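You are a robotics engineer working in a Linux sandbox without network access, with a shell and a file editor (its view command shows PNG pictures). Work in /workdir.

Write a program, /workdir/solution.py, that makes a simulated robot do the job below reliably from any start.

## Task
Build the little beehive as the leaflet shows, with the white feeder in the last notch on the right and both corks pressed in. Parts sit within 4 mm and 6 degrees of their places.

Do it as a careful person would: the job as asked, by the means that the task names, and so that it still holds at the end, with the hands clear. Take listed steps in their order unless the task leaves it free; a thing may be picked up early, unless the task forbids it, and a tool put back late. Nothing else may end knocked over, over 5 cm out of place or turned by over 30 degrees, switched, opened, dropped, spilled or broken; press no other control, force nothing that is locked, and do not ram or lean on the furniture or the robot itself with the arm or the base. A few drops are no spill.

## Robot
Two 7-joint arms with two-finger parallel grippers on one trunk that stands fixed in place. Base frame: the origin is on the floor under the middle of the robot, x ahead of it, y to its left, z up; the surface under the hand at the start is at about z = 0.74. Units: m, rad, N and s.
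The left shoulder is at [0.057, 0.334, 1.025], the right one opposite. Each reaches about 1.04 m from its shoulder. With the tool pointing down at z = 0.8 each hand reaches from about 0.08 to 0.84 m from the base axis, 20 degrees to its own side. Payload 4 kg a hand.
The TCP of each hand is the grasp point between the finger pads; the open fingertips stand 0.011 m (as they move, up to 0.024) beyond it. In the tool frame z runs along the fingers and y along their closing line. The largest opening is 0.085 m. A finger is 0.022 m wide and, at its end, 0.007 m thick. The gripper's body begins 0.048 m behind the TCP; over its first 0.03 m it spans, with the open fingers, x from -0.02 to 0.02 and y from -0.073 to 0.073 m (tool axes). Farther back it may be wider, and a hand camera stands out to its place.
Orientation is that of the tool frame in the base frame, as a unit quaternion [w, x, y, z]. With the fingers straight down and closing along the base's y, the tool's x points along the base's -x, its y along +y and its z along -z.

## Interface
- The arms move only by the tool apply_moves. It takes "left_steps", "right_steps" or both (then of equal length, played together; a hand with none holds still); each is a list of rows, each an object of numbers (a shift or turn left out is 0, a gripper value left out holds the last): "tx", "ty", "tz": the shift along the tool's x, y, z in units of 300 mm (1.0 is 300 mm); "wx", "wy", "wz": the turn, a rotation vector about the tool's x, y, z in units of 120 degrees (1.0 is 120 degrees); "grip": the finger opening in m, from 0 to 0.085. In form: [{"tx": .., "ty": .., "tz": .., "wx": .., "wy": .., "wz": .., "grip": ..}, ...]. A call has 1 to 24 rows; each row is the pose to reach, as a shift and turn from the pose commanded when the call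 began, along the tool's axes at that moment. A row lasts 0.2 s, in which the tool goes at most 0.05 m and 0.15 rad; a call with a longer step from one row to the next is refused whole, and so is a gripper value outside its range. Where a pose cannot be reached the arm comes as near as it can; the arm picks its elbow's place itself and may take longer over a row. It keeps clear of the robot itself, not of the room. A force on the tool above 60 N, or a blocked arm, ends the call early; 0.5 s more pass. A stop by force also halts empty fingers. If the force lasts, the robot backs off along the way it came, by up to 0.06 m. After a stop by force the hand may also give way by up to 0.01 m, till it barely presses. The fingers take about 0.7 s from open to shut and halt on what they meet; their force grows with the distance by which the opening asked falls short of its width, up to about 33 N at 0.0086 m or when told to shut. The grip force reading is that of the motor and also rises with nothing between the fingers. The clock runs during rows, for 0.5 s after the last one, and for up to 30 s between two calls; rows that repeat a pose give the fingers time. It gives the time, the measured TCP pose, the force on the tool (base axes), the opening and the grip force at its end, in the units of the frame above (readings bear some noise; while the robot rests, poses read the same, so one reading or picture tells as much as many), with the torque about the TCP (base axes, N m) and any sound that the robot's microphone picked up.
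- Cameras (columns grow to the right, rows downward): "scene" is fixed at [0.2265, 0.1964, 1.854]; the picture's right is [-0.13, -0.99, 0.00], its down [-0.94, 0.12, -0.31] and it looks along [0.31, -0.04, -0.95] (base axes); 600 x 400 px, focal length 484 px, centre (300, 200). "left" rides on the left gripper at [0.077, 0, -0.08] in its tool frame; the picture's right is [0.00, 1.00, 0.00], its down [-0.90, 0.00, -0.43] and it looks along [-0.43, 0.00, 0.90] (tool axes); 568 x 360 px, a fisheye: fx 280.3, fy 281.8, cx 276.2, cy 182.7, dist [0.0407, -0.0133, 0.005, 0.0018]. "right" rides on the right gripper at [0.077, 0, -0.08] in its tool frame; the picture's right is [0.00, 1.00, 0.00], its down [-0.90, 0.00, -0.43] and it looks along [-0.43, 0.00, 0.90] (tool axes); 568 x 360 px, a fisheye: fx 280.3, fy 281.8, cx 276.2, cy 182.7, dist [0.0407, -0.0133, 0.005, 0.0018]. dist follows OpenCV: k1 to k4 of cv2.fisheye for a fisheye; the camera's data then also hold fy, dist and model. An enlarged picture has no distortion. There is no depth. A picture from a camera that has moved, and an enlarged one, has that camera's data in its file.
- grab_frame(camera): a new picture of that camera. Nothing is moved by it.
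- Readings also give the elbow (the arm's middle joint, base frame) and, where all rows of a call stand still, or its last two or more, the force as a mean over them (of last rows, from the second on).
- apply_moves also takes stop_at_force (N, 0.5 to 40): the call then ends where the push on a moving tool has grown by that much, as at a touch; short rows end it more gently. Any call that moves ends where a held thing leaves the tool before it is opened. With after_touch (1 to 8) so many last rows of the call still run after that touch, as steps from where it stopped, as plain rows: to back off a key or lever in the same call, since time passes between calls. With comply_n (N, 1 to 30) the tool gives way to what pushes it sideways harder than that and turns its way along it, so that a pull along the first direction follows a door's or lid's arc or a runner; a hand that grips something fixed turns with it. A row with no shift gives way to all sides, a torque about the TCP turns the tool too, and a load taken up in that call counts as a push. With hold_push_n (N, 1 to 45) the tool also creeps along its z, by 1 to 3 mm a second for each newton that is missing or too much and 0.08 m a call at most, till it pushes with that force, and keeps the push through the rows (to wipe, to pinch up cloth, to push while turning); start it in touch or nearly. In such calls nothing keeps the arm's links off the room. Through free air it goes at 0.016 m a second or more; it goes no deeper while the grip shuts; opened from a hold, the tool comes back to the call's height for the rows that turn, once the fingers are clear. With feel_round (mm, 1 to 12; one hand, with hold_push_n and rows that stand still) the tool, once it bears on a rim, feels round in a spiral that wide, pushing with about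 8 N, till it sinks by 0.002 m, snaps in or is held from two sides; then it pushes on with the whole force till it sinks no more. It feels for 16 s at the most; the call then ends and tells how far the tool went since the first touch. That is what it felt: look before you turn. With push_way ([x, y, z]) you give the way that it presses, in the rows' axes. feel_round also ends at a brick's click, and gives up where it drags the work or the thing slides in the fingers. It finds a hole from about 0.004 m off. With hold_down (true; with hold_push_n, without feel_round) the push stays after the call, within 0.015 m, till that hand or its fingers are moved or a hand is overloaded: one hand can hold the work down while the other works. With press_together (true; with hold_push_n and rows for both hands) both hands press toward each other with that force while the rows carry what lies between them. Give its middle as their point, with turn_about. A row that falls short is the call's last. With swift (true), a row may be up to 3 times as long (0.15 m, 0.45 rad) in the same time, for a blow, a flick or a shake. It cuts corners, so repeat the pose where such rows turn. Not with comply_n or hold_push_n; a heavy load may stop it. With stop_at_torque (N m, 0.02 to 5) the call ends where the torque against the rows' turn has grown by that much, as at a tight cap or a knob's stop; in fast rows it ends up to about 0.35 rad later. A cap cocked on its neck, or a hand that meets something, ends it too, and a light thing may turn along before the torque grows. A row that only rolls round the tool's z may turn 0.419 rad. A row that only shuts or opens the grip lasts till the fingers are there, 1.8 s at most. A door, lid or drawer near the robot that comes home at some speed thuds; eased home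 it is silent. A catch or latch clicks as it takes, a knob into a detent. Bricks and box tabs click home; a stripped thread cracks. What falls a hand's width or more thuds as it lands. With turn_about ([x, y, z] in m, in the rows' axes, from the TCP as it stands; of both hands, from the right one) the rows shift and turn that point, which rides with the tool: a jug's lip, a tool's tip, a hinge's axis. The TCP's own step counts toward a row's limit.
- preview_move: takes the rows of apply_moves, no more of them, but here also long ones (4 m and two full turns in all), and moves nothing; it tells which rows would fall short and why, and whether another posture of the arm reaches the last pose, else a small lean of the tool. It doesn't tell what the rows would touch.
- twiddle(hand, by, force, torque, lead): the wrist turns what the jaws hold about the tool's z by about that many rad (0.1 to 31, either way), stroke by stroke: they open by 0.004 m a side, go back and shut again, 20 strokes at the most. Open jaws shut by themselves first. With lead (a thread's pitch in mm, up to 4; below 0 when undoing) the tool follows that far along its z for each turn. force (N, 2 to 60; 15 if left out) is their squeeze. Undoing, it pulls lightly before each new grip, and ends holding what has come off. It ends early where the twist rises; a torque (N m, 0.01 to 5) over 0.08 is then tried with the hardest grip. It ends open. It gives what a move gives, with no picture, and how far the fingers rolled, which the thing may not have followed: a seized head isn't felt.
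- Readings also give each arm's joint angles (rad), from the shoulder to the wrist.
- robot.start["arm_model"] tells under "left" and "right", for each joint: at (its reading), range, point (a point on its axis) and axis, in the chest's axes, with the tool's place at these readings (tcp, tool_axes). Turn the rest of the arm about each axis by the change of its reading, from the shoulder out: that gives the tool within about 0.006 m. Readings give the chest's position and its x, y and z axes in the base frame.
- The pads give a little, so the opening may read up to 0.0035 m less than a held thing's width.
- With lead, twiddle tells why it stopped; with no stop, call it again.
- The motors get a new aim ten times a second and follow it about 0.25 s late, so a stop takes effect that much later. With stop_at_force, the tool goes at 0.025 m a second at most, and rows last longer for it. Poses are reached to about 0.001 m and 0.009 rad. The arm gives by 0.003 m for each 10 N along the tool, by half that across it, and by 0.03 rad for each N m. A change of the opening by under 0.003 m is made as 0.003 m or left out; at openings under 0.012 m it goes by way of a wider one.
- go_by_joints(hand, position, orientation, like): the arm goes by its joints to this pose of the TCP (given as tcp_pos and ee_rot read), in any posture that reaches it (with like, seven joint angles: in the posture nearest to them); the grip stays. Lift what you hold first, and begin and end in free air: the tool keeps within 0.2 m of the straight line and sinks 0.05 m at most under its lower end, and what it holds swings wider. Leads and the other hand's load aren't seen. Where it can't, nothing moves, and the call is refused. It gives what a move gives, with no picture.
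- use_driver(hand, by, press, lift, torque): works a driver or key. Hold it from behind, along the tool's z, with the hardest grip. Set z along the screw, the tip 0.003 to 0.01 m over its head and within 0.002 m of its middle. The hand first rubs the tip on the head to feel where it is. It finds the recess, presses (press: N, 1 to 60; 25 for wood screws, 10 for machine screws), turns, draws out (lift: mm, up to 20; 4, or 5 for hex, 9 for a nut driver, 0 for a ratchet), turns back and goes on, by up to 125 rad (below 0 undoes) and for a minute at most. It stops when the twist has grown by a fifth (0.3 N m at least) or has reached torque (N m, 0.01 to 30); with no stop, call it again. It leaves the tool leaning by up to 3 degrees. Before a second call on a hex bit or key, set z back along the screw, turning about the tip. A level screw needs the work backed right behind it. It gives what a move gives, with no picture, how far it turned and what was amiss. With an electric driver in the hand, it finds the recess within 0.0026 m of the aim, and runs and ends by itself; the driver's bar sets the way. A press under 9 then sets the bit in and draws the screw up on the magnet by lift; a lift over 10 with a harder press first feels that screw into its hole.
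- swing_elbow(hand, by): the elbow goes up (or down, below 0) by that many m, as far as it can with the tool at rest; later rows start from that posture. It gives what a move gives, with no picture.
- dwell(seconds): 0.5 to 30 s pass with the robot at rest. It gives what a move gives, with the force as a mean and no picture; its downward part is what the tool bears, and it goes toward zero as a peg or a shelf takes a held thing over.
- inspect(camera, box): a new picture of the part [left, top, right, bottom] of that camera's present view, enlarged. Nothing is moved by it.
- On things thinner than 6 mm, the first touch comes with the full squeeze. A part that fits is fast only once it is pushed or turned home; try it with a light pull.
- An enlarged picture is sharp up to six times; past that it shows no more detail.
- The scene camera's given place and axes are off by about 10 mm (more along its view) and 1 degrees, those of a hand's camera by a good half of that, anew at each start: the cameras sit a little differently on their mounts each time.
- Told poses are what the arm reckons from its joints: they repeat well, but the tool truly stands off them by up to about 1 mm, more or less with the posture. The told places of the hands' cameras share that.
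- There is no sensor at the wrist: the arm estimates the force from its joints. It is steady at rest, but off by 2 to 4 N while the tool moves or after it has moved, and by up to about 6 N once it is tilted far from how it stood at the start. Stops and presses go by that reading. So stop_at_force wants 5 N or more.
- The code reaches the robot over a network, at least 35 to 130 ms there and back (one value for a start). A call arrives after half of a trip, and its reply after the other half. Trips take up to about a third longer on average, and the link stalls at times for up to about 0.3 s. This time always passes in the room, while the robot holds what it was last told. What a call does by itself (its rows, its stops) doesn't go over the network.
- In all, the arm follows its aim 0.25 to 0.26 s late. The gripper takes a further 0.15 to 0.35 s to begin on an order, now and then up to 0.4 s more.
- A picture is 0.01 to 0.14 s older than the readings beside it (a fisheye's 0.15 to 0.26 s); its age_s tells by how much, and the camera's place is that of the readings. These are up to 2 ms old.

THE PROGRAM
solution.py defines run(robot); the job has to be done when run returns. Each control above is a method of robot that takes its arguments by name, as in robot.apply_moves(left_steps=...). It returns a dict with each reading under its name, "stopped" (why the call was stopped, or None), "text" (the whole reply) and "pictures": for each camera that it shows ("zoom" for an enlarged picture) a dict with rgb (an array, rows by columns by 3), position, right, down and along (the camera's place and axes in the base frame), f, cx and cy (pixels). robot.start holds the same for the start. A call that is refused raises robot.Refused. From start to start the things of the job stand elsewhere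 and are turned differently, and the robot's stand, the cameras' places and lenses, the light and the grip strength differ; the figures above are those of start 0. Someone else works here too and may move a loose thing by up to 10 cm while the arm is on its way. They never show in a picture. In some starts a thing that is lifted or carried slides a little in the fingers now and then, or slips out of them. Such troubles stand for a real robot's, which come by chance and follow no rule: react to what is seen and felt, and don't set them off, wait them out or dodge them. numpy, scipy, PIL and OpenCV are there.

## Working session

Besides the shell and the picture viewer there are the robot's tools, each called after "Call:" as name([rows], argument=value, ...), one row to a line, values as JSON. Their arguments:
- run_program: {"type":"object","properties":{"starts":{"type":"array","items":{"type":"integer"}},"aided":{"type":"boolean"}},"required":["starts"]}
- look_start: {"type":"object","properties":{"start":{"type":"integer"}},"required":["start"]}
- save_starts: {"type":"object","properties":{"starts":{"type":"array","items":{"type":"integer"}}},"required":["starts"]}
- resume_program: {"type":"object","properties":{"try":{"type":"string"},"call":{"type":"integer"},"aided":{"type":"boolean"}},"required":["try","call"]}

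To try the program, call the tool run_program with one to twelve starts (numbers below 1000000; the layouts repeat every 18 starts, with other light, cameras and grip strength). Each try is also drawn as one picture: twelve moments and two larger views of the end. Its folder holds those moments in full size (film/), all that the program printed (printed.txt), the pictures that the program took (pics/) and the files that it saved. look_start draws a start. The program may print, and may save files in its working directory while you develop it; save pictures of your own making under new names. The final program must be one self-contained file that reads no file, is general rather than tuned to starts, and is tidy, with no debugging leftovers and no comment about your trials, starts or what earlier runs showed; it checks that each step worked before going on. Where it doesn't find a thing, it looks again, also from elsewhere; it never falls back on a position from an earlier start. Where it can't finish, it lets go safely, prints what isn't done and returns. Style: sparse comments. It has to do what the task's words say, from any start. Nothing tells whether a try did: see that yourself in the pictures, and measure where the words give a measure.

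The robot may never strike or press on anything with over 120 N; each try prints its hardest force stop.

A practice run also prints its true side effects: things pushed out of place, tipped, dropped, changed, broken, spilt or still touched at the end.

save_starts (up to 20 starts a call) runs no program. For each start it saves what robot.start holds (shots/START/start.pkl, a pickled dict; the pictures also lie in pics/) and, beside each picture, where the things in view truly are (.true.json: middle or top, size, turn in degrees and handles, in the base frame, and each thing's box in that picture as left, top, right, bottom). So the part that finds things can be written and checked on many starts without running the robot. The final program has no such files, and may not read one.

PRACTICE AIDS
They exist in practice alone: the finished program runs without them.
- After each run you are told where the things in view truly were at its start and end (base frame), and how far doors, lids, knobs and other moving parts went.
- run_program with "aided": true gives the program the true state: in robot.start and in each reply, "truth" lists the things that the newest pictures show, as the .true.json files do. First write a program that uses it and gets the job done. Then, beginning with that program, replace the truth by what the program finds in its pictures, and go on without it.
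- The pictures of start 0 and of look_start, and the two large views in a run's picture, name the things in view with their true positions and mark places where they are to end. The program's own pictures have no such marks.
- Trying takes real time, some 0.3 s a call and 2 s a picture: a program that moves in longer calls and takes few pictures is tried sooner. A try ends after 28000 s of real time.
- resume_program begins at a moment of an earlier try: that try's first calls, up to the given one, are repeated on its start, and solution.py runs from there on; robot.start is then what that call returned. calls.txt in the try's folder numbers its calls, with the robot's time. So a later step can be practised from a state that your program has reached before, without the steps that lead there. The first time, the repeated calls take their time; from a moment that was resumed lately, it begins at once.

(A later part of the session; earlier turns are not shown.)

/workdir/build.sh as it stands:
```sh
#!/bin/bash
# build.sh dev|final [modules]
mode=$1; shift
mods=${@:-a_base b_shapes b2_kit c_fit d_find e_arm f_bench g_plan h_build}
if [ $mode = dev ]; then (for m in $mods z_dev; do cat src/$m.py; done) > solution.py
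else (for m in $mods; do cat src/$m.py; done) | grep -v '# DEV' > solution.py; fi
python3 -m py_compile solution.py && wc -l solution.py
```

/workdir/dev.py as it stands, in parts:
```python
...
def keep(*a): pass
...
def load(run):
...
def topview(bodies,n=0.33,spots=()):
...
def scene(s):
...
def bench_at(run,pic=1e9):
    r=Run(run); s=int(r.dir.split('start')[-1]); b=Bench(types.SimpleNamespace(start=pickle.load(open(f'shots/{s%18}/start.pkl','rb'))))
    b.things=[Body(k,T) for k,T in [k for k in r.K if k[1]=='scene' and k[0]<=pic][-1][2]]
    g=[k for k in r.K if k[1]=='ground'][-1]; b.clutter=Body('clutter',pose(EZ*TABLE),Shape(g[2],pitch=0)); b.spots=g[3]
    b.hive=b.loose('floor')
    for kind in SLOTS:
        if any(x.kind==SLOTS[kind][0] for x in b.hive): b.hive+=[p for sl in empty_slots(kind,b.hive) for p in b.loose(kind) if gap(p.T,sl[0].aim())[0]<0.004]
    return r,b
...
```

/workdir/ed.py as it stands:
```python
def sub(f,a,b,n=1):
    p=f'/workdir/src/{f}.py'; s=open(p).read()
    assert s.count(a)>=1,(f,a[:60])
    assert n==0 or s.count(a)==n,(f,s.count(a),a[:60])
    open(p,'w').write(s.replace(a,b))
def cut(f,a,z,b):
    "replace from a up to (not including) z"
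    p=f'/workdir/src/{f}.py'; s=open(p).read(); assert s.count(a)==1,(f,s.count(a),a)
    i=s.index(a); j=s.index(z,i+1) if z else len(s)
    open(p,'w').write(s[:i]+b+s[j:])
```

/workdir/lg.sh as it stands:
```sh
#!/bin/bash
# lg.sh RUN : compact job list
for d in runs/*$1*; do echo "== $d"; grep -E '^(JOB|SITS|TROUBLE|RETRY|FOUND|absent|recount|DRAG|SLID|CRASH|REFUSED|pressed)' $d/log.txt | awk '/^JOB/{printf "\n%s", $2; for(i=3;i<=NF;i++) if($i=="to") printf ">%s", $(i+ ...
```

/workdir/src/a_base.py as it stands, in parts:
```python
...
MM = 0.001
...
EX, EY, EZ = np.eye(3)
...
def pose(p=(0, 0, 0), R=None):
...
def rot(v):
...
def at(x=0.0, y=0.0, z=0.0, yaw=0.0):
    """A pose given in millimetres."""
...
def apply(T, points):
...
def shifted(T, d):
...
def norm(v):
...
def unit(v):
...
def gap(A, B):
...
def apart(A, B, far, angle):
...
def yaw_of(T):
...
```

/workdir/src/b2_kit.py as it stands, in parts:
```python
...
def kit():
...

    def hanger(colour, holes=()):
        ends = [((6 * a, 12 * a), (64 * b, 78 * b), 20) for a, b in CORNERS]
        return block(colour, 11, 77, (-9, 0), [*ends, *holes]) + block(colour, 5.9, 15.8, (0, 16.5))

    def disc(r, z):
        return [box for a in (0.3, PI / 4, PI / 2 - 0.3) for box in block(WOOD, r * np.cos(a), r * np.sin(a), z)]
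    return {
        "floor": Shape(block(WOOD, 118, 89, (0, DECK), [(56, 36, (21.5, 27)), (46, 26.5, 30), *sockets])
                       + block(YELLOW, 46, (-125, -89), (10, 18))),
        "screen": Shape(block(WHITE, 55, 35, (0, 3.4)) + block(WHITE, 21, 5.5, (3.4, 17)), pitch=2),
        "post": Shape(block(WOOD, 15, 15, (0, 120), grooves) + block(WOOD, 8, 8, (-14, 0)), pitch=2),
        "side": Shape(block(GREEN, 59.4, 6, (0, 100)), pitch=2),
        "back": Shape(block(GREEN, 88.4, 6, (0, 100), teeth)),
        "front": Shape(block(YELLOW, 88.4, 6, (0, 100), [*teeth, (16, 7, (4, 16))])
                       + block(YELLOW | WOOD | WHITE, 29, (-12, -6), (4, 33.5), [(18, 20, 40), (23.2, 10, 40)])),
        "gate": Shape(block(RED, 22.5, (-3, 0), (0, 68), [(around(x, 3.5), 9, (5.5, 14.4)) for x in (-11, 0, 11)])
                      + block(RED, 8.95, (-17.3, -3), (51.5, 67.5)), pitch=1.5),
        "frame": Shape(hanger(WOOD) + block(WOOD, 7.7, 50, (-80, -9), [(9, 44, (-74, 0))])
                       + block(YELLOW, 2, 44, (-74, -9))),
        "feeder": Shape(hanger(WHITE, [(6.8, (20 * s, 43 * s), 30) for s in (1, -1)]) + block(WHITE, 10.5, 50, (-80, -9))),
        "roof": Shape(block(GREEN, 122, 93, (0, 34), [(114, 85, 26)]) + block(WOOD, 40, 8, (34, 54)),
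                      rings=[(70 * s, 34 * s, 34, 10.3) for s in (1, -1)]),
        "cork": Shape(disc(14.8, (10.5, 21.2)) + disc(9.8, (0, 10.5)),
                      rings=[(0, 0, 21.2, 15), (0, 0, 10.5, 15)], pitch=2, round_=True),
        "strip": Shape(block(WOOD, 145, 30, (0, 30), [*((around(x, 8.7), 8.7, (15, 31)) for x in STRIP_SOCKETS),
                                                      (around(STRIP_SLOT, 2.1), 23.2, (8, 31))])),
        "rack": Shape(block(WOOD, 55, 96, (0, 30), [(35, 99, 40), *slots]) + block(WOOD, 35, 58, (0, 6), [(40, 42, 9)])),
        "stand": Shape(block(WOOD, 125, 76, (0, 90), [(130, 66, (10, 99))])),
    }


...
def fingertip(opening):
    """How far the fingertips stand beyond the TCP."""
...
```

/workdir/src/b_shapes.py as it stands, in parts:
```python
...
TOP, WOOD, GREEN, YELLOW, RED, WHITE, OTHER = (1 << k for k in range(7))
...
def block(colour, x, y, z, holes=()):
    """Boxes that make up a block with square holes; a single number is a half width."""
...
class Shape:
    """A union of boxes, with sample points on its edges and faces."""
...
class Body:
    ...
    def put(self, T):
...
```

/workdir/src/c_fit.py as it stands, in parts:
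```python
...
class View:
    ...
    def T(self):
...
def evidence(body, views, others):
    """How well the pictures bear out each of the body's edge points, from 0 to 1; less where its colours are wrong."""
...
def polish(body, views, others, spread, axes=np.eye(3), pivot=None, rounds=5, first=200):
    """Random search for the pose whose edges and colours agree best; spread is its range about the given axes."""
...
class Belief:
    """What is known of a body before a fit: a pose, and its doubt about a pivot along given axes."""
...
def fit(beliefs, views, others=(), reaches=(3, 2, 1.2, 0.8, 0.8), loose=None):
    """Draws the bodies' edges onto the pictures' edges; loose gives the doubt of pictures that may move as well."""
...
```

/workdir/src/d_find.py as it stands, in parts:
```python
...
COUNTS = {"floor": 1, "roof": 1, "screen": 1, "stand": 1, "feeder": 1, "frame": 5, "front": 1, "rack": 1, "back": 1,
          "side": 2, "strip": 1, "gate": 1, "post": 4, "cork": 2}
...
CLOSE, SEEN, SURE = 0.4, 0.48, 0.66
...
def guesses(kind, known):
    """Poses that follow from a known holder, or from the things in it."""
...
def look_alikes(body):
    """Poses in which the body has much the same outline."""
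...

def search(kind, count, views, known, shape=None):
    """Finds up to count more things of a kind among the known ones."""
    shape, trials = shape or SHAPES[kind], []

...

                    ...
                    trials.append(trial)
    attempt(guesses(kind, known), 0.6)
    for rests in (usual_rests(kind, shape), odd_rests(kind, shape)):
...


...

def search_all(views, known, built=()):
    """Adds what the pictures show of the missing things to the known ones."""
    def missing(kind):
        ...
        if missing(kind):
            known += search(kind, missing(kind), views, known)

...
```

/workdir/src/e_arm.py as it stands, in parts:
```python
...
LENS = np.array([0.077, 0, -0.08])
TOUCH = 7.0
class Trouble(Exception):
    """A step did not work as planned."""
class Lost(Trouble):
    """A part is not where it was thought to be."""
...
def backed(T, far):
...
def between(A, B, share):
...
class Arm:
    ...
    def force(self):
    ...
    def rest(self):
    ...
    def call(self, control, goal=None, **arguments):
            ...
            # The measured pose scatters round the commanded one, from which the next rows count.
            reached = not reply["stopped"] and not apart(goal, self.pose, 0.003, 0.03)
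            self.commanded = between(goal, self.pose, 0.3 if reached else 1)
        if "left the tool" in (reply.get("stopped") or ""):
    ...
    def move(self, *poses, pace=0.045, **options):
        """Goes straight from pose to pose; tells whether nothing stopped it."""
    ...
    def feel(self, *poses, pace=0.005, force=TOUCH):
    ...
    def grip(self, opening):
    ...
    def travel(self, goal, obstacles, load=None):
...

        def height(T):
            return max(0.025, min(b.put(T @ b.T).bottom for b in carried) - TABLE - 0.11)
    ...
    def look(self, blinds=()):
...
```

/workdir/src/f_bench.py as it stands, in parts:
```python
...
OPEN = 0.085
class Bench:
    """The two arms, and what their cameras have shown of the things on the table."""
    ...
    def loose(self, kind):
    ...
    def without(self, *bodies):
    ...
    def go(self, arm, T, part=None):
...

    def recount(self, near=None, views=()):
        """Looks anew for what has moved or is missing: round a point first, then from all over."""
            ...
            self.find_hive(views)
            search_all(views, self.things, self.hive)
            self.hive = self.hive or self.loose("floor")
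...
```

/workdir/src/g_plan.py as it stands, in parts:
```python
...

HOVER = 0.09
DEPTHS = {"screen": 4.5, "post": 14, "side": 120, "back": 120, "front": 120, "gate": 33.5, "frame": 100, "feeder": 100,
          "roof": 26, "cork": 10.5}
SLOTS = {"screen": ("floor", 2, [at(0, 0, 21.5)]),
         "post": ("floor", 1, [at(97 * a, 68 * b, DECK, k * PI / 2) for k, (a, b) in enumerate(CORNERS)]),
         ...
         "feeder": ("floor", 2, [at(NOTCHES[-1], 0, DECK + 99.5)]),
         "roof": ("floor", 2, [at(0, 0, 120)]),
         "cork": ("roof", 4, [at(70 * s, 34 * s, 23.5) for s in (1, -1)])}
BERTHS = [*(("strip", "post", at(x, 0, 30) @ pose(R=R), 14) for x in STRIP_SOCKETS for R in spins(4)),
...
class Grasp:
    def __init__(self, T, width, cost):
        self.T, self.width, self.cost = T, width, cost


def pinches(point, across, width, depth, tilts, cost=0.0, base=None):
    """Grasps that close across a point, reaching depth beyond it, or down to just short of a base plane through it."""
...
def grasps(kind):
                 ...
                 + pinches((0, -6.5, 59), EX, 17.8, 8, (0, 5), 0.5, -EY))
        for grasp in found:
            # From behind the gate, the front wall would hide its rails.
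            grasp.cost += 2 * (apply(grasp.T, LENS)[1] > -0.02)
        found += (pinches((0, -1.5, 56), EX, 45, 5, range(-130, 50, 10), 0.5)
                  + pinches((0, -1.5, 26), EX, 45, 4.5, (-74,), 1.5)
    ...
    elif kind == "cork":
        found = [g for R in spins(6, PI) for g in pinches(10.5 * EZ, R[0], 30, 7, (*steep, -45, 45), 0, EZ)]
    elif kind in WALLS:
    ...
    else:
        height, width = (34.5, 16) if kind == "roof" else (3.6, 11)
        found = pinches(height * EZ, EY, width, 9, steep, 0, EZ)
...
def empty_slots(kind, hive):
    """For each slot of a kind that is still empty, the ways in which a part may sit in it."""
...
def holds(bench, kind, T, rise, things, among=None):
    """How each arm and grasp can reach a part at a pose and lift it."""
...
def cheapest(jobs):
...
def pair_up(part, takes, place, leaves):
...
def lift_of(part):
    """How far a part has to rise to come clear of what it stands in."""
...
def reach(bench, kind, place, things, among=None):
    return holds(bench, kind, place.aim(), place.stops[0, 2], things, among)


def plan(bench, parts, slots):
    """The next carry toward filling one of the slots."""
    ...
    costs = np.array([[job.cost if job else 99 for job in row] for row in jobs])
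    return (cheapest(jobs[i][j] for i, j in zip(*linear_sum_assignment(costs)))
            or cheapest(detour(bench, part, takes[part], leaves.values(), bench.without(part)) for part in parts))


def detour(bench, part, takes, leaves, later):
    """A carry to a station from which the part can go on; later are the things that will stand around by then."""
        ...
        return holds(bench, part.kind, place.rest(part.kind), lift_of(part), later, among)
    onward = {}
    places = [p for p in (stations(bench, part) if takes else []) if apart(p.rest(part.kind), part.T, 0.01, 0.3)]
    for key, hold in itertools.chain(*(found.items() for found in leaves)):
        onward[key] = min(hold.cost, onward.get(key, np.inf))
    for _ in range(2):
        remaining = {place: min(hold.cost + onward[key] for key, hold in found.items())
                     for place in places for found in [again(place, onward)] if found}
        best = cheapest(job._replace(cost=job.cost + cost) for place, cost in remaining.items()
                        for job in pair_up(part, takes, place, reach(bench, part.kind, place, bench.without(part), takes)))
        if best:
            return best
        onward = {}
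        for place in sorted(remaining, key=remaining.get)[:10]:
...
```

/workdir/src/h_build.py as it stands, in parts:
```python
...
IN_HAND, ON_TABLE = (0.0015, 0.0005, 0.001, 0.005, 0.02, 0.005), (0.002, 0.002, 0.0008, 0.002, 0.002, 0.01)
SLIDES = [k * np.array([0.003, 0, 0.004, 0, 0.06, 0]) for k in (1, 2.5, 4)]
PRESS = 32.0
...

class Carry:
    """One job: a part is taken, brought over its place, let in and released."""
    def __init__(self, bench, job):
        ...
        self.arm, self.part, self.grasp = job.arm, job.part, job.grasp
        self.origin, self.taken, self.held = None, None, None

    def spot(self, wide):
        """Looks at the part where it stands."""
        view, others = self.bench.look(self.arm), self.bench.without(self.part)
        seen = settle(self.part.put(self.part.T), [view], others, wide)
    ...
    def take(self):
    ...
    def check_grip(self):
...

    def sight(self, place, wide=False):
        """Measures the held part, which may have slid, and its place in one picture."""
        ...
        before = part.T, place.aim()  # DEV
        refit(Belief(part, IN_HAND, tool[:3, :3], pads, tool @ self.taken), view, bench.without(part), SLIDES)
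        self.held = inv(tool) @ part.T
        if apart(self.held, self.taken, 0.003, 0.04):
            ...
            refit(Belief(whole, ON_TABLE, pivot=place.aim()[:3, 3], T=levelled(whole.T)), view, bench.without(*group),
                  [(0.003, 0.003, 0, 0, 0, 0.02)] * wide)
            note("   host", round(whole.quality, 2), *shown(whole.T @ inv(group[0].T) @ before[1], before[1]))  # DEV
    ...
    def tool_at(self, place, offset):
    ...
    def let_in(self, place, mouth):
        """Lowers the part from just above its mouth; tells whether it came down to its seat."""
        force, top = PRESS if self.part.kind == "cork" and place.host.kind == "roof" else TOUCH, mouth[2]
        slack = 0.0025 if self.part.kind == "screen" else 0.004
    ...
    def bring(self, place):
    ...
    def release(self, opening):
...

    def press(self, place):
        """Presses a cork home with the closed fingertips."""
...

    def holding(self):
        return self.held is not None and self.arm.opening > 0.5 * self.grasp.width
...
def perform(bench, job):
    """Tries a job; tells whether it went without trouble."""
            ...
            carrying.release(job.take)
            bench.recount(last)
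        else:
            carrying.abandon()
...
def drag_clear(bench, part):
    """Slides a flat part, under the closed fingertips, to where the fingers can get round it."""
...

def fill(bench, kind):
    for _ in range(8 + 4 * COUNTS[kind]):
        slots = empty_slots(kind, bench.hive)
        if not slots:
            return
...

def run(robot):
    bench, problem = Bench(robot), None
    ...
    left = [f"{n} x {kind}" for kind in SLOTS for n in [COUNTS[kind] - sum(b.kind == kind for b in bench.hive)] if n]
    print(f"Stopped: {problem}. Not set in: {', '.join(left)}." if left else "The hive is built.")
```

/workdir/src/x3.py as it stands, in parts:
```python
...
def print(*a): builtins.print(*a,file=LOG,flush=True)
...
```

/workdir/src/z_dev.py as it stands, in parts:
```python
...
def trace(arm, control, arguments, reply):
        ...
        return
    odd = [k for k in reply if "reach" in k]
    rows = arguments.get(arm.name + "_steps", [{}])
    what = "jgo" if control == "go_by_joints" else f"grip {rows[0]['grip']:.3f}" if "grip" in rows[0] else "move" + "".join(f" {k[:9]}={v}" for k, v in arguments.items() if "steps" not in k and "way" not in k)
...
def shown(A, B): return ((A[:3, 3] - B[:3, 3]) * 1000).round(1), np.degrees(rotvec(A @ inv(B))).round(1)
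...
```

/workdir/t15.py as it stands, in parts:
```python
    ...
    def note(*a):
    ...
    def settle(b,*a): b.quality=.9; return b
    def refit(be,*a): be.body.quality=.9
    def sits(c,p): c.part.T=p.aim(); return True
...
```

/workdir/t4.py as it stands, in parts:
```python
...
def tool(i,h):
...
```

View /workdir/v/m.png

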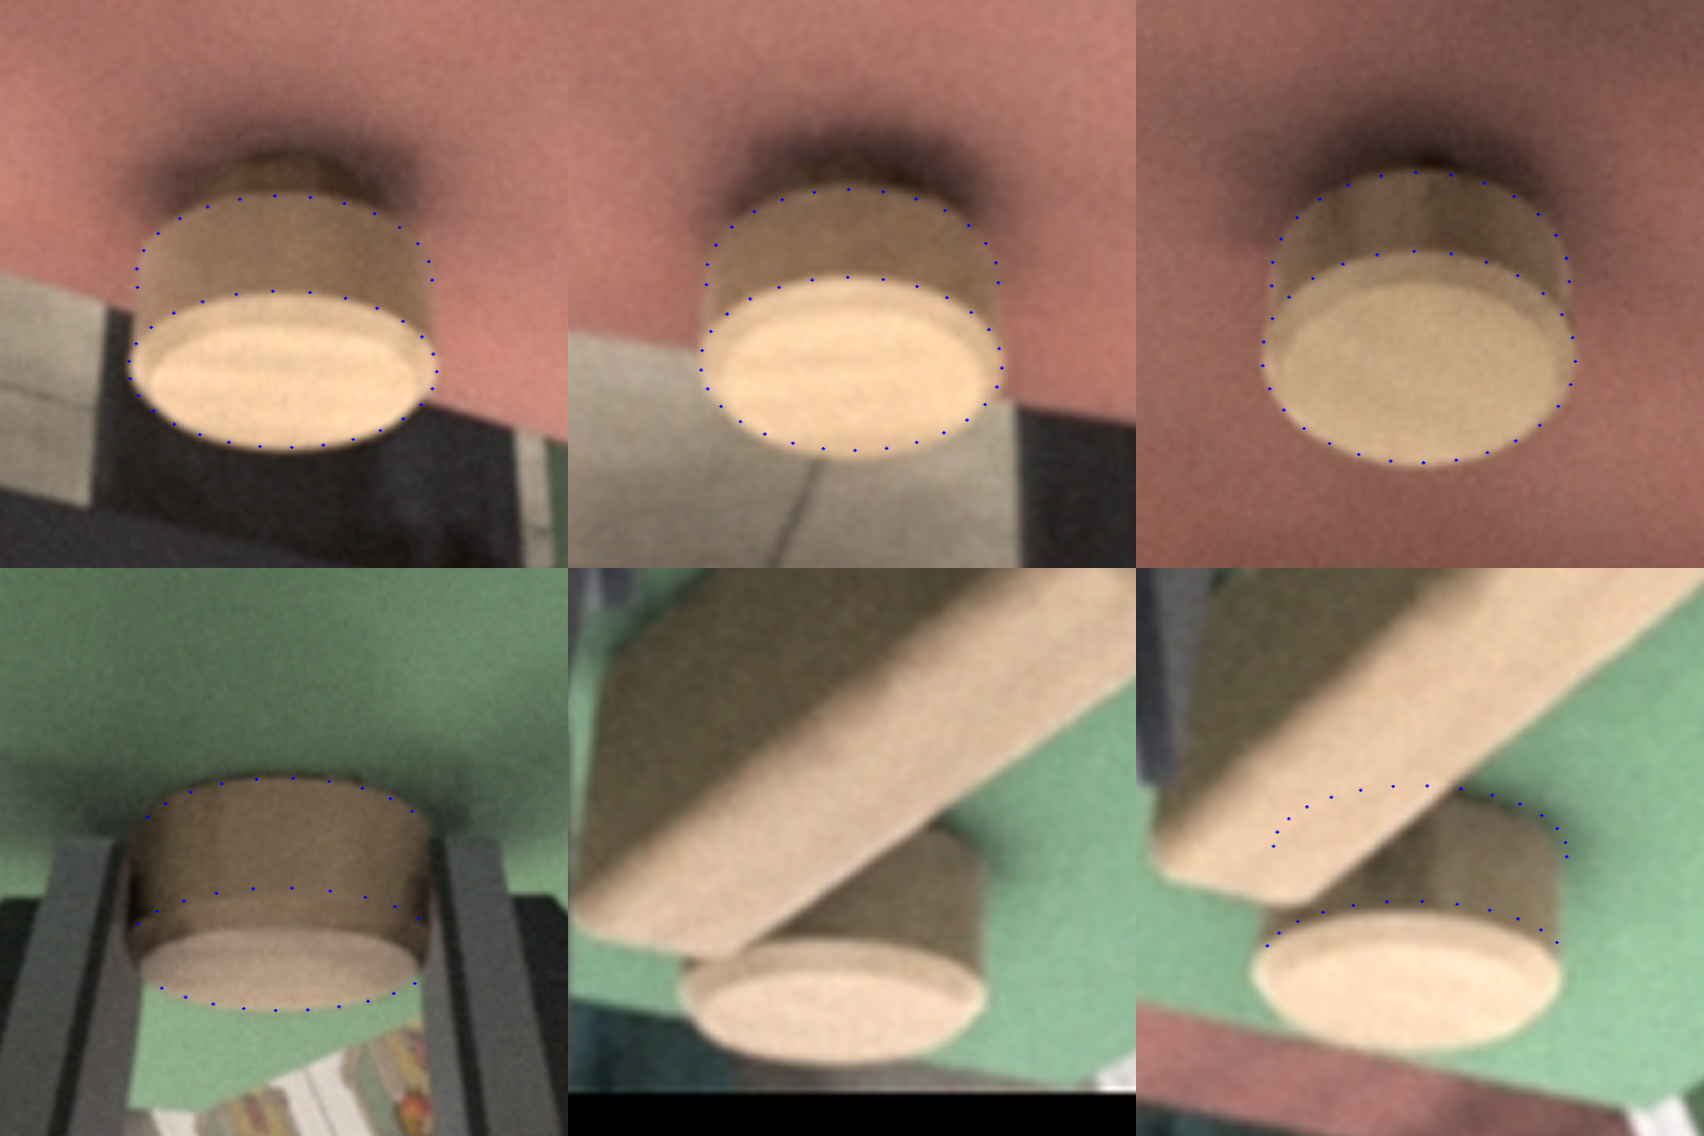

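```bash
cd /workdir && cp -r src /tmp/src_015 && python3 - <<'E'
from ed import *
sub('b2_kit','(56, 36, (21.5, 27))','(56, 36, (20.5, 27))')
sub('b2_kit','block(WHITE, 55, 35, (0, 3.4)) + block(WHITE, 21, 5.5, (3.4, 17))','block(WHITE, 54.9, 35, (0, 3.9)) + block(WHITE, 21.1, 5.5, (3.9, 16.8))')
sub('b2_kit','[(114, 85, 26)]) + block(WOOD, 40, 8, (34, 54))','[(114, 85, 24)]) + block(WOOD, 40, 8, (34, 54.5))')
cut('b2_kit','        "cork": Shape(','        "strip"','''        "cork": Shape(disc(9.8, (0, 9.3)) + disc(14.8, (9.3, 20)) + disc(12.8, (20, 22)),
                      rings=[(0, 0, 9.3, 15), (0, 0, 20, 15), (0, 0, 22, 13)], pitch=2, round_=True),
''')
sub('g_plan','"screen": 4.5,','"screen": 6,')
sub('g_plan','"roof": 26, "cork": 10.5}','"roof": 24, "cork": 8}')
sub('g_plan','[at(0, 0, 21.5)]','[at(0, 0, 20)]')
sub('g_plan','[at(0, 0, 120)]','[at(0, 0, 122)]')
sub('g_plan','34 * s, 23.5)','34 * s, 26)')
sub('g_plan','(3.6, 11)','(3.9, 11)')
sub('g_plan','pinches(10.5 * EZ, R[0], 30, 7,','pinches(9 * EZ, R[0], 30, 7,')
sub('g_plan','''        for grasp in found:
            # From behind the gate, the front wall would hide its rails.
            grasp.cost += 2 * (apply(grasp.T, LENS)[1] > -0.02)
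''','''        for grasp in found:
            grasp.cost += 0.7 * grasp.from_behind
''')
sub('g_plan','''        self.T, self.width, self.cost = T, width, cost
''','''        self.T, self.width, self.cost = T, width, cost
        self.from_behind = abs(T[0, 1]) > 0.9 and apply(T, LENS)[1] > -0.02
''')
sub('g_plan','''    return holds(bench, kind, place.aim(), place.stops[0, 2], things, among)
''','''    found = holds(bench, kind, place.aim(), place.stops[0, 2], things, among)
    # To a camera behind the gate, the front wall hides its rails.
    blind = 9 * (place.host.kind == "front")
    return {key: hold._replace(cost=hold.cost + blind * key[1].from_behind) for key, hold in found.items()}
''')
sub('g_plan','''    return (cheapest(jobs[i][j] for i, j in zip(*linear_sum_assignment(costs)))
            or cheapest(detour(bench, part, takes[part], leaves.values(), bench.without(part)) for part in parts))
''','''    direct = cheapest(jobs[i][j] for i, j in zip(*linear_sum_assignment(costs)))
    if direct and direct.cost < AWKWARD:
        return direct
    return cheapest([direct, *(detour(bench, part, takes[part], leaves.values(), bench.without(part)) for part in parts)])
''')
sub('g_plan','HOVER = 0.09\n','HOVER, AWKWARD = 0.09, 11\n')
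sub('g_plan','''    onward = {}
    places =''','''    onward, best = {}, None
    places =''')
sub('g_plan','''        best = cheapest(job._replace(cost=job.cost + cost) for place, cost in remaining.items()
                        for job in pair_up(part, takes, place, reach(bench, part.kind, place, bench.without(part), takes)))
        if best:
            return best
''','''        for place, cost in remaining.items():
            jobs = pair_up(part, takes, place, reach(bench, part.kind, place, bench.without(part), takes))
            best = cheapest([best, *(job._replace(cost=job.cost + cost) for job in jobs)])
        if best and best.cost < AWKWARD + 2:
            break
''')
sub('g_plan','''onward.get(key, np.inf))
    return None
''','''onward.get(key, np.inf))
    return best
''')
sub('e_arm','not apart(goal, self.pose, 0.003, 0.03)','not apart(goal, self.pose, 0.002 + 0.0005 * max(norm(self.force), 2), 0.03)')
sub('e_arm','between(goal, self.pose, 0.3 if reached else 1)','between(goal, self.pose, 0.3 * (norm(self.force) < 6) if reached else 1)')
cut('h_build','def refit(','class Carry','''def refit(belief, view, others, shifts=(), spreads=(), enough=0.7):
    """Fits one body to a picture; if that is poor, shifted starts and ever wider searches compete, at a handicap."""
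    body, start, trials = belief.body, belief.body.T, []

    def attempt(T, handicap, spread=None):
        body.T = T
        if spread is not None:
            polish(body, [view], others, spread, belief.axes, belief.pivot, 6, int(2e5 * spread[0]))
        fit([Belief(body, belief.doubt, belief.axes, belief.pivot) if trials else belief], [view], others, (2, 1.5, 1, 0.7, 0.7))
        trials.append((evidence(body, [view], others), handicap, body.T))
        marks, _, body.T = max(trials, key=lambda t: (t[0] - 0.3).sum() / (len(trials[0][0]) + 8) - t[1])
        body.quality = marks.sum() / (len(marks) + 8)
    attempt(start, 0)
    for shift in shifts if body.quality < enough + 0.15 else ():
        attempt(shifted(start, shift), 0.1)
    for spread in spreads:
        if body.quality < enough:
            attempt(start, 0.14 if shifts else 0.05, spread)


''')
sub('h_build','''    def sight(self, place, wide=False):''','''    def sight(self, place, wide=False, enough=0.7):''')
sub('h_build','''        refit(Belief(part, IN_HAND, tool[:3, :3], pads, tool @ self.taken), view, bench.without(part), SLIDES)
''','''        drops = [far * MM * unit(tool[:3, :3] @ (tool[2, :3] * [-1, 0, -1])) for far in (3, 6, 9, 12, 15, 18, 22)]
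        refit(Belief(part, IN_HAND, tool[:3, :3], pads, tool @ self.taken), view, bench.without(part), drops, SLIDES, enough)
''')
sub('h_build','''                  [(0.003, 0.003, 0, 0, 0, 0.02)] * wide)''','''                  spreads=[(0.004, 0.004, 0, 0, 0, 0.02)] * wide)''')
cut('h_build','        force, top = PRESS if','    def height','''        top, slack = mouth[2], {"screen": 0.003, "cork": 0.006}.get(self.part.kind, 0.004)
        pushes = TOUCH, 18 if place.host.kind == "roof" else TOUCH + 5
        levels = [(top - 0.011, 0.0015), *((z, 0.005) for z in np.linspace(top - 0.011, 0.005, int(top / 0.04) + 2)[1:])]
        for level, pace in (levels if top > 0.02 else []) + [(-0.0035, 0.0015)]:
            aim = self.tool_at(place, np.r_[mouth[:2], level])
            for push in pushes:
                self.arm.feel(aim, pace=pace, force=push)
                self.check_grip()
                note("   down", self.height(place) / MM) if level < 0 else None  # DEV
                if self.height(place) < max(level, 0) + slack:
                    break
            else:
                return False
            self.sight(place, enough=0.5)
        return self.height(place) < slack + MM

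''')
cut('h_build','    def press(self, place):','    def holding','''    def check_seat(self, place):
        """Looks where the released part stayed, and which way round."""
        part, aim = self.part, place.aim()
        view, others = self.bench.look(self.arm), self.bench.without(part)
        trials = [part.put(T) for T in (look_alikes(part.put(aim))[:4] if part.kind in ("post", "front") else [aim])]
        for trial in trials:
            refit(Belief(trial, (0.002, 0.002, 0.002, 0.01, 0.01, 0.02)), view, others)
        seen = max(trials, key=lambda t: (evidence(t, [view], others) - 0.4).sum() + 8 * (t is trials[0]))
        note("SITS", part.kind, round(gap(seen.T, aim)[0] / MM, 1), round(seen.quality, 2), self.arm.readings["clock"], *shown(seen.T, aim))  # DEV
        keep("scene", [(b.kind, b.T) for b in [seen, *others]])  # DEV
        if seen.quality < SEEN:
            raise Lost(f"the {part.kind} is not seen in its place")
        part.T = seen.T

    def run(self):
        place = self.job.place
        self.take()
        self.bring(place)
        self.release(self.job.leave)
        self.part.T = place.rest(self.part.kind)
        if place.host in self.bench.hive:
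            self.check_seat(place)

''')
sub('h_build','''        self.held = None
        self.arm.grip(opening)
''','''        self.held = None
        if self.arm.force[2] > TOUCH:
            self.arm.move(self.arm.pose)
        self.arm.grip(opening)
''')
sub('h_build','''            bench.recount(last)
''','''            bench.recount(last, hints=[job.part, job.part.put(job.place.rest(job.part.kind))])
''')
sub('f_bench','def recount(self, near=None, views=()):','def recount(self, near=None, views=(), hints=()):')
sub('f_bench','search_all(views, self.things, self.hive)','search_all(views, self.things, self.hive, hints)')
sub('d_find','def search_all(views, known, built=()):','def search_all(views, known, built=(), hints=()):')
sub('d_find','known += search(kind, missing(kind), views, known)','known += search(kind, missing(kind), views, known, hints=hints)')
sub('d_find','def search(kind, count, views, known, shape=None):','def search(kind, count, views, known, shape=None, hints=()):')
sub('d_find','attempt(guesses(kind, known), 0.6)','attempt([b.T for b in hints if b.kind == kind] + guesses(kind, known), 0.6)')
cut('h_build','def fill(','def run(robot)','''def tick_off(bench, kind):
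    """Counts the parts that were seen in their slots as built in; gives the slots that are still empty."""
    for part, place in itertools.product(bench.loose(kind), itertools.chain(*empty_slots(kind, bench.hive))):
        aim = place.aim()
        if kind == "cork":
            aim = pose(aim[:3, 3], rot(EZ * yaw_of(part.T)))
        if part not in bench.hive and not apart(part.T, aim, 0.007 if kind == "cork" else 0.0035, 0.09):
            part.T = aim
            bench.hive.append(part)
    return empty_slots(kind, bench.hive)


def fill(bench, kind):
    for _ in range(8 + 4 * COUNTS[kind]):
        slots = tick_off(bench, kind)
        if not slots:
            return
        if not bench.loose(kind):
            bench.recount()
        if not bench.loose(kind):
            raise Trouble(f"a {kind} was not found")
        job = plan(bench, bench.loose(kind), slots[:1] if kind == "frame" else slots)
        if job:
            perform(bench, job)
        else:
            drag_clear(bench, bench.loose(kind)[0])
    if tick_off(bench, kind):
        raise Trouble(f"too many tries with the {kind}")


def press(bench, cork):
    """Presses a cork home with the closed fingertips, and checks its height over the roof by touch."""
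    others = bench.without(cork)
    found = holds(bench, "cork", cork.T, 0.04, others)
    if not found:
        raise Trouble("a cork is out of reach")
    arm, grasp = min(found, key=lambda key: found[key].cost + 10 * key[1].T[2, 2])
    for _ in range(3):
        hover = backed(cork.T @ grasp.T, HOVER)
        bench.go(arm, hover)
        seen = settle(cork.put(cork.T), [bench.look(arm)], others, 0.6)
        if seen.quality < CLOSE:
            bench.recount(cork.middle)
            continue
        R = hover[:3, :3]
        tip = R @ [-np.clip(0.06 * R[2, 0], -0.009, 0.009), 0, fingertip(0)]
        top = pose(np.r_[seen.T[:2, 3], cork.T[2, 3] + 0.022] - tip, R)
        arm.grip(0)
        arm.move(shifted(top, 0.016 * EZ))
        arm.feel(shifted(top, -0.03 * EZ), pace=0.001)  # DEV
        note("pressed lightly", (arm.pose[:3, 3] - top[:3, 3]) / MM, arm.force, (seen.T - cork.T)[:3, 3] / MM)  # DEV
        firm = not arm.feel(shifted(top, -0.03 * EZ), pace=0.002, force=PRESS)
        proud = arm.pose[2, 3] - top[2, 3]
        note("pressed", firm, (arm.pose[:3, 3] - top[:3, 3]) / MM, arm.force)  # DEV
        arm.move(shifted(top, 0.016 * EZ), hover)
        arm.grip(OPEN)
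        if firm and proud < 3.5 * MM:
            return
    raise Trouble("a cork is not pressed home")


''')
sub('h_build','''            fill(bench, kind)
''','''            fill(bench, kind)
        for cork in bench.hive[:-3:-1]:
            press(bench, cork)
''')
sub('h_build','''    print(f"Stopped: {problem}. Not set in: {', '.join(left)}." if left else "The hive is built.")''','''    print(f"Stopped: {problem}. Not done: {', '.join([*left, 'pressing the corks'])}." if problem else "The hive is built.")''')
sub('z_dev','''    odd = [k for k in reply if "reach" in k]
''','''    odd = [f"{k}={str(v)[:90]}" for k, v in reply.items() if k not in arm.robot.start and k not in ("stopped", "text", "pictures", "truth")]
    if any(w in reply["text"] for w in ("click", "thud", "sound", "heard")): note("SOUND", [l for l in reply["text"].splitlines() if any(w in l for w in ("click", "thud", "sound", "heard"))])
''')
E
cat t15.py; sed -i 's/REFUSED|pressed/REFUSED|pressed|SOUND/' lg.sh; ./build.sh dev; (timeout 500 python3 t15.py 0 9 16 > /tmp/m1.txt 2>&1 & timeout 500 python3 t15.py 2 12 4 > /tmp/m2.txt 2>&1; wait); tail -n 12 /tmp/m1.txt /tmp/m2.txt | cut -c1-400
```

```text
# whole job on the kinematic mock, with perfect vision
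import os
os.environ['OMP_NUM_THREADS']=os.environ['OPENBLAS_NUM_THREADS']='1'
from mock import *
import time
for s in map(int,sys.argv[1:]):
    G=program(); t0=time.time(); out=[]
    def note(*a):
        if os.environ.get('V') and a[0]=='JOB': print(*a)
        if a[0] in('TROUBLE','RETRY','DRAG','REFUSED','CRASH'): out.append(' '.join(map(str,a)))
    G['note']=note; G['keep']=lambda *a:0
    def survey(b):
        K,cl,b.spots=pickle.load(open(f'/workdir/v/known{s}.pkl','rb'))
        for a in b.arms: n=len(b.look_from(a,G['LOOKOUTS'][a.name])); assert n==len(G['LOOKOUTS'][a.name]),n
        b.things=[G['Body'](k,T) for k,T in K]; b.clutter=G['Body']('clutter',G['pose']([0,0,.74]),G['Shape'](cl,pitch=0)); b.hive=b.loose('floor')
    def settle(b,*a): b.quality=.9; return b
    def refit(be,*a): be.body.quality=.9
    def sits(c,p): c.part.T=p.aim(); return True
    G['Bench'].survey=survey; G['settle']=settle; G['refit']=refit; G['absent']=lambda *a:False; G['Bench'].recount=lambda *a:0; G['Carry'].sits=sits
    take=G['Carry'].take; grip=G['Arm'].grip; W=[0]
    def take2(c): W[0]=c.grasp.width; take(c); W[0]=0
    G['Carry'].take=take2; G['Arm'].grip=lambda a,o:grip(a,o or W[0])
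    m=Mock(s,G); G['run'](m); print(s,round(m.st['clock']),round(time.time()-t0),{o:out.count(o) for o in out},flush=True)
1944 solution.py
==> /tmp/m1.txt <==
  File "/workdir/solution.py", line 1712, in bring
    if self.line_up(place, stops) and self.let_in(place, stops[-1]):
       ~~~~~~~~~~~~^^^^^^^^^^^^^^
  File "/workdir/solution.py", line 1681, in line_up
    self.sight(place, wide=k == 0)
    ~~~~~~~~~~^^^^^^^^^^^^^^^^^^^^
  File "/workdir/solution.py", line 1660, in sight
    refit(Belief(whole, ON_TABLE, pivot=place.aim()[:3, 3], T=levelled(whole.T)), view, bench.without(*group),
    ~~~~~^^^^^^^^^^^^^^^^^^^^^^^^^^^^^^^^^^^^^^^^^^^^^^^^^^^^^^^^^^^^^^^^^^^^^^^^^^^^^^^^^^^^^^^^^^^^^^^^^^^^^
          spreads=[(0.004, 0.004, 0, 0, 0, 0.02)] * wide)
          ^^^^^^^^^^^^^^^^^^^^^^^^^^^^^^^^^^^^^^^^^^^^^^^
TypeError: refit() got an unexpected keyword argument 'spreads'

==> /tmp/m2.txt <==
  File "/workdir/solution.py", line 1712, in bring
    if self.line_up(place, stops) and self.let_in(place, stops[-1]):
       ~~~~~~~~~~~~^^^^^^^^^^^^^^
  File "/workdir/solution.py", line 1681, in line_up
    self.sight(place, wide=k == 0)
    ~~~~~~~~~~^^^^^^^^^^^^^^^^^^^^
  File "/workdir/solution.py", line 1660, in sight
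    refit(Belief(whole, ON_TABLE, pivot=place.aim()[:3, 3], T=levelled(whole.T)), view, bench.without(*group),
    ~~~~~^^^^^^^^^^^^^^^^^^^^^^^^^^^^^^^^^^^^^^^^^^^^^^^^^^^^^^^^^^^^^^^^^^^^^^^^^^^^^^^^^^^^^^^^^^^^^^^^^^^^^
          spreads=[(0.004, 0.004, 0, 0, 0, 0.02)] * wide)
          ^^^^^^^^^^^^^^^^^^^^^^^^^^^^^^^^^^^^^^^^^^^^^^^
TypeError: refit() got an unexpected keyword argument 'spreads'
```

```bash
cd /workdir && sed -i "s/def refit(be,\*a):/def refit(be,*a,**k):/; s/G\['Carry'\].sits=sits/G['Carry'].check_seat=sits/; s/recount=lambda \*a:0/recount=lambda *a,**k:0/" t15.py && (V=1 timeout 560 python3 t15.py 0 9 16 > /tmp/m1.txt 2>&1 & V=1 timeout 560 python3 t15.py 2 12 4 > /tmp/m2.txt 2>&1; wait); grep -h -v -E 'JOB (post|frame|side|back|front|feeder|screen|roof|cork).* to (floor|roof)' /tmp/m1.txt /tmp/m2.txt | cut -c1-300
```

```text
JOB gate [ 0.656 -0.061  0.749] to strip right 6.0 0.0178 [31. 60.]
JOB gate [0.685 0.274 0.782] to front left 3.0 0.0178 [10. 10.]
Stopped: a cork is not pressed home. Not done: pressing the corks.
0 826 51 {}
JOB gate [0.669 0.104 0.745] to table left 9.7 0.045 [6. 6.]
JOB gate [ 0.356 -0.014  0.744] to strip left 7.2 0.045 [ 4. 70.]
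JOB gate [0.585 0.274 0.783] to front left 3.6 0.0178 [5. 5.]
Stopped: a cork is not pressed home. Not done: pressing the corks.
9 825 72 {}
Stopped: a gate was not found. Not done: 1 x gate, 5 x frame, 1 x feeder, 1 x roof, 2 x cork, pressing the corks.
16 379 22 {'DRAG [0.025 0.    0.   ]': 1}
JOB gate [0.73  0.047 0.744] to table left 8.5 0.045 [16. 16.]
JOB gate [0.356 0.114 0.744] to rack left 5.7 0.045 [34. 25.]
JOB gate [0.502 0.29  0.775] to front right 2.7 0.0178 [35. 10.]
Stopped: a cork is not pressed home. Not done: pressing the corks.
2 876 86 {}
JOB gate [0.519 0.181 0.765] to table left 11.9 0.0031000000000000003 [44. 10.]
JOB gate [0.484 0.434 0.763] to rack right 5.4 0.0176 [40. 52.]
JOB gate [0.346 0.26  0.775] to front left 2.5 0.0178 [45. 20.]
Stopped: a feeder was not found. Not done: 1 x feeder, 1 x roof, 2 x cork, pressing the corks.
12 693 37 {}
JOB post [0.903 0.348 0.756] to table left 8.8 0.03 [30. 30.]
Stopped: no way was found to take the back. Not done: 1 x back, 1 x front, 1 x gate, 5 x frame, 1 x feeder, 1 x roof, 2 x cork, pressing the corks.
4 337 17 {}
```

```bash
cd /workdir && cat > t28.py <<'E'
exec(open('dev.py').read())
s=int(sys.argv[1]); b=Bench(types.SimpleNamespace(start=pickle.load(open(f'shots/{s%18}/start.pkl','rb'))))
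b.things,b.clutter,b.spots=scene(s); b.hive=b.loose('floor')
print(b.missing())
for kind in ('screen','post','side'):
    for p,sl in zip(b.loose(kind),empty_slots(kind,b.hive)): p.T=sl[0].aim(); b.hive.append(p)
for kind in('back','front'):
  part=b.loose(kind)[0]; print(part.T, b.hive[0].T)
  G=grasps(kind); f=lambda H:sorted((a.name[0],G.index(g),round(h.cost,1)) for (a,g),h in H.items())
  print('takes',f(holds(b,kind,part.T,lift_of(part),b.without(part))))
  for pl in empty_slots(kind,b.hive)[0]: print('leaves',f(reach(b,kind,pl,b.things)))
cv2.imwrite('v/m.png',topview([b.clutter,*b.things],.6)[:,:,::-1])
E
timeout 100 python3 t28.py 4
```

```text
[]
[[ 0.01 -1.   -0.    0.6 ]
 [ 1.    0.01  0.    0.35]
 [-0.   -0.    1.    0.75]
 [ 0.    0.    0.    1.  ]] [[ 0.08  1.   -0.    0.69]
 [-1.    0.08 -0.    0.02]
 [-0.    0.    1.    0.74]
 [ 0.    0.    0.    1.  ]]
takes [('l', 0, 0.8), ('l', 1, 0.8), ('l', 2, 0.6), ('l', 3, 0.6), ('l', 4, 0.5), ('l', 5, 0.5), ('l', 6, 0.6), ('l', 7, 0.6), ('l', 8, 0.8), ('l', 9, 0.8), ('l', 10, 1.3), ('l', 11, 1.3), ('l', 12, 1.1), ('l', 13, 1.1), ('l', 14, 1.0), ('l', 15, 1.0), ('l', 16, 1.1), ('l', 17, 1.1), ('l', 18, 1.3), ('l', 19, 1.3), ('l', 20, 1.0), ('l', 21, 1.0), ('l', 22, 1.2), ('l', 23, 1.2), ('l', 24, 1.0), ('l', 25, 1.0), ('l', 26, 1.2), ('l', 27, 1.2), ('r', 26, 1.3), ('r', 27, 1.3)]
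leaves []
leaves []
[[-0.01  1.   -0.    0.45]
 [-1.   -0.01 -0.    0.35]
 [-0.    0.    1.    0.75]
 [ 0.    0.    0.    1.  ]] [[ 0.08  1.   -0.    0.69]
 [-1.    0.08 -0.    0.02]
 [-0.    0.    1.    0.74]
 [ 0.    0.    0.    1.  ]]
takes [('l', 0, 0.8), ('l', 1, 0.8), ('l', 2, 0.6), ('l', 3, 0.6), ('l', 4, 0.6), ('l', 5, 0.6), ('l', 6, 0.6), ('l', 7, 0.6), ('l', 8, 0.8), ('l', 9, 0.8), ('l', 10, 1.3), ('l', 11, 1.3), ('l', 12, 1.1), ('l', 13, 1.1), ('l', 14, 1.1), ('l', 15, 1.1), ('l', 16, 1.1), ('l', 17, 1.1), ('l', 18, 1.3), ('l', 19, 1.3), ('l', 20, 1.0), ('l', 21, 1.0), ('l', 22, 1.2), ('l', 23, 1.1), ('l', 24, 1.0), ('l', 25, 1.0), ('l', 26, 1.1), ('l', 27, 1.2), ('r', 8, 0.8), ('r', 9, 0.8), ('r', 18, 1.3), ('r', 19, 1.3), ('r', 20, 1.0), ('r', 21, 1.0), ('r', 22, 1.1), ('r', 23, 1.1)]
leaves [('l', 1, 1.1), ('l', 2, 0.6), ('l', 3, 0.6), ('l', 4, 0.6), ('l', 5, 0.6), ('l', 10, 1.6), ('l', 11, 1.3), ('l', 12, 1.1), ('l', 13, 1.1), ('l', 14, 1.1), ('l', 15, 1.1), ('l', 25, 1.4), ('r', 4, 0.7), ('r', 5, 0.7), ('r', 6, 0.6), ('r', 7, 0.6), ('r', 8, 1.1), ('r', 14, 1.3), ('r', 15, 1.3), ('r', 16, 1.1), ('r', 17, 1.1), ('r', 18, 1.3), ('r', 19, 1.6), ('r', 20, 1.4)]
```

View /workdir/v/m.png

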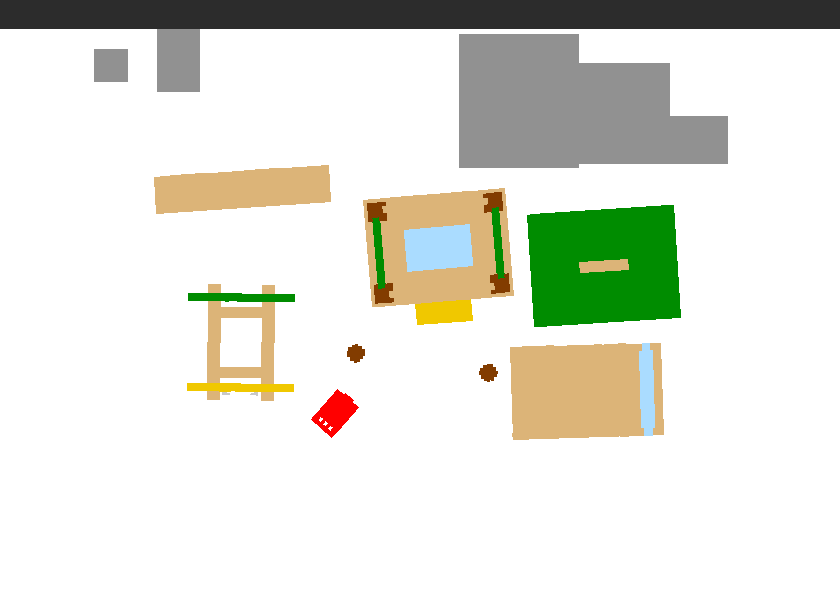

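```bash
cd /workdir && cat >> t28.py <<'E'
pl=empty_slots('back',b.hive)[0][0]
for tipz in (78,56):
  for rise in(.15,.132,.123):
    out=[]
    for arm in b.arms:
        best=-9
        for g in pinches(tipz*EZ,EY,12,14,(-30,-15,0,15,30)):
            T=shifted(pl.aim()@g.T,rise*EZ); u,f,h=arm.lengths; x,y,z=T[:3,3]-h*T[:3,2]-arm.shoulder; d=np.sqrt(x*x+y*y+z*z-arm.offset**2)
            best=max(best,np.sqrt(u*u+f*f+2*u*f*np.cos(.3))-d)
        out.append(round(best*1000))
    print(tipz,rise,out)
print(b.arms[0].lengths,b.arms[0].limits.T)
for s in range(18):
    K,_,_=scene(s); fl=[k for k in K if k.kind=='floor'][0]; print(s,fl.T[:2,3],round(np.degrees(yaw_of(fl.T))),end=' | ')
E
timeout 100 python3 t28.py 4 | tail -n 10
```

```text
leaves [('l', 1, 1.1), ('l', 2, 0.6), ('l', 3, 0.6), ('l', 4, 0.6), ('l', 5, 0.6), ('l', 10, 1.6), ('l', 11, 1.3), ('l', 12, 1.1), ('l', 13, 1.1), ('l', 14, 1.1), ('l', 15, 1.1), ('l', 25, 1.4), ('r', 4, 0.7), ('r', 5, 0.7), ('r', 6, 0.6), ('r', 7, 0.6), ('r', 8, 1.1), ('r', 14, 1.3), ('r', 15, 1.3), ('r', 16, 1.1), ('r', 17, 1.1), ('r', 18, 1.3), ('r', 19, 1.6), ('r', 20, 1.4)]
78 0.15 [-15, -51]
78 0.132 [-9, -46]
78 0.123 [-6, -43]
56 0.15 [-8, -45]
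56 0.132 [-3, -40]
56 0.123 [0, -37]
[0.42 0.31 0.31] [[-3.05 -2.2  -3.05  0.03 -3.05 -2.04 -3.05]
 [ 3.05  2.2   3.05  2.53  3.05  2.04  3.05]]
0 [0.61 0.06] -179 | 1 [0.57 0.1 ] -90 | 2 [0.52 0.05] -90 | 3 [ 0.58 -0.03] -88 | 4 [0.69 0.02] -85 | 5 [ 0.56 -0.05] -89 | 6 [0.51 0.01] -91 | 7 [0.58 0.08] -91 | 8 [0.57 0.  ] -90 | 9 [0.52 0.08] -91 | 10 [0.62 0.04] -89 | 11 [0.54 0.08] -98 | 12 [ 0.53 -0.08] -96 | 13 [0.47 0.01] 90 | 14 [0.54 0.13] 16 | 15 [ 0.57 -0.02] -91 | 16 [0.6  0.11] 87 | 17 [ 0.67 -0.06] -89 | 
```

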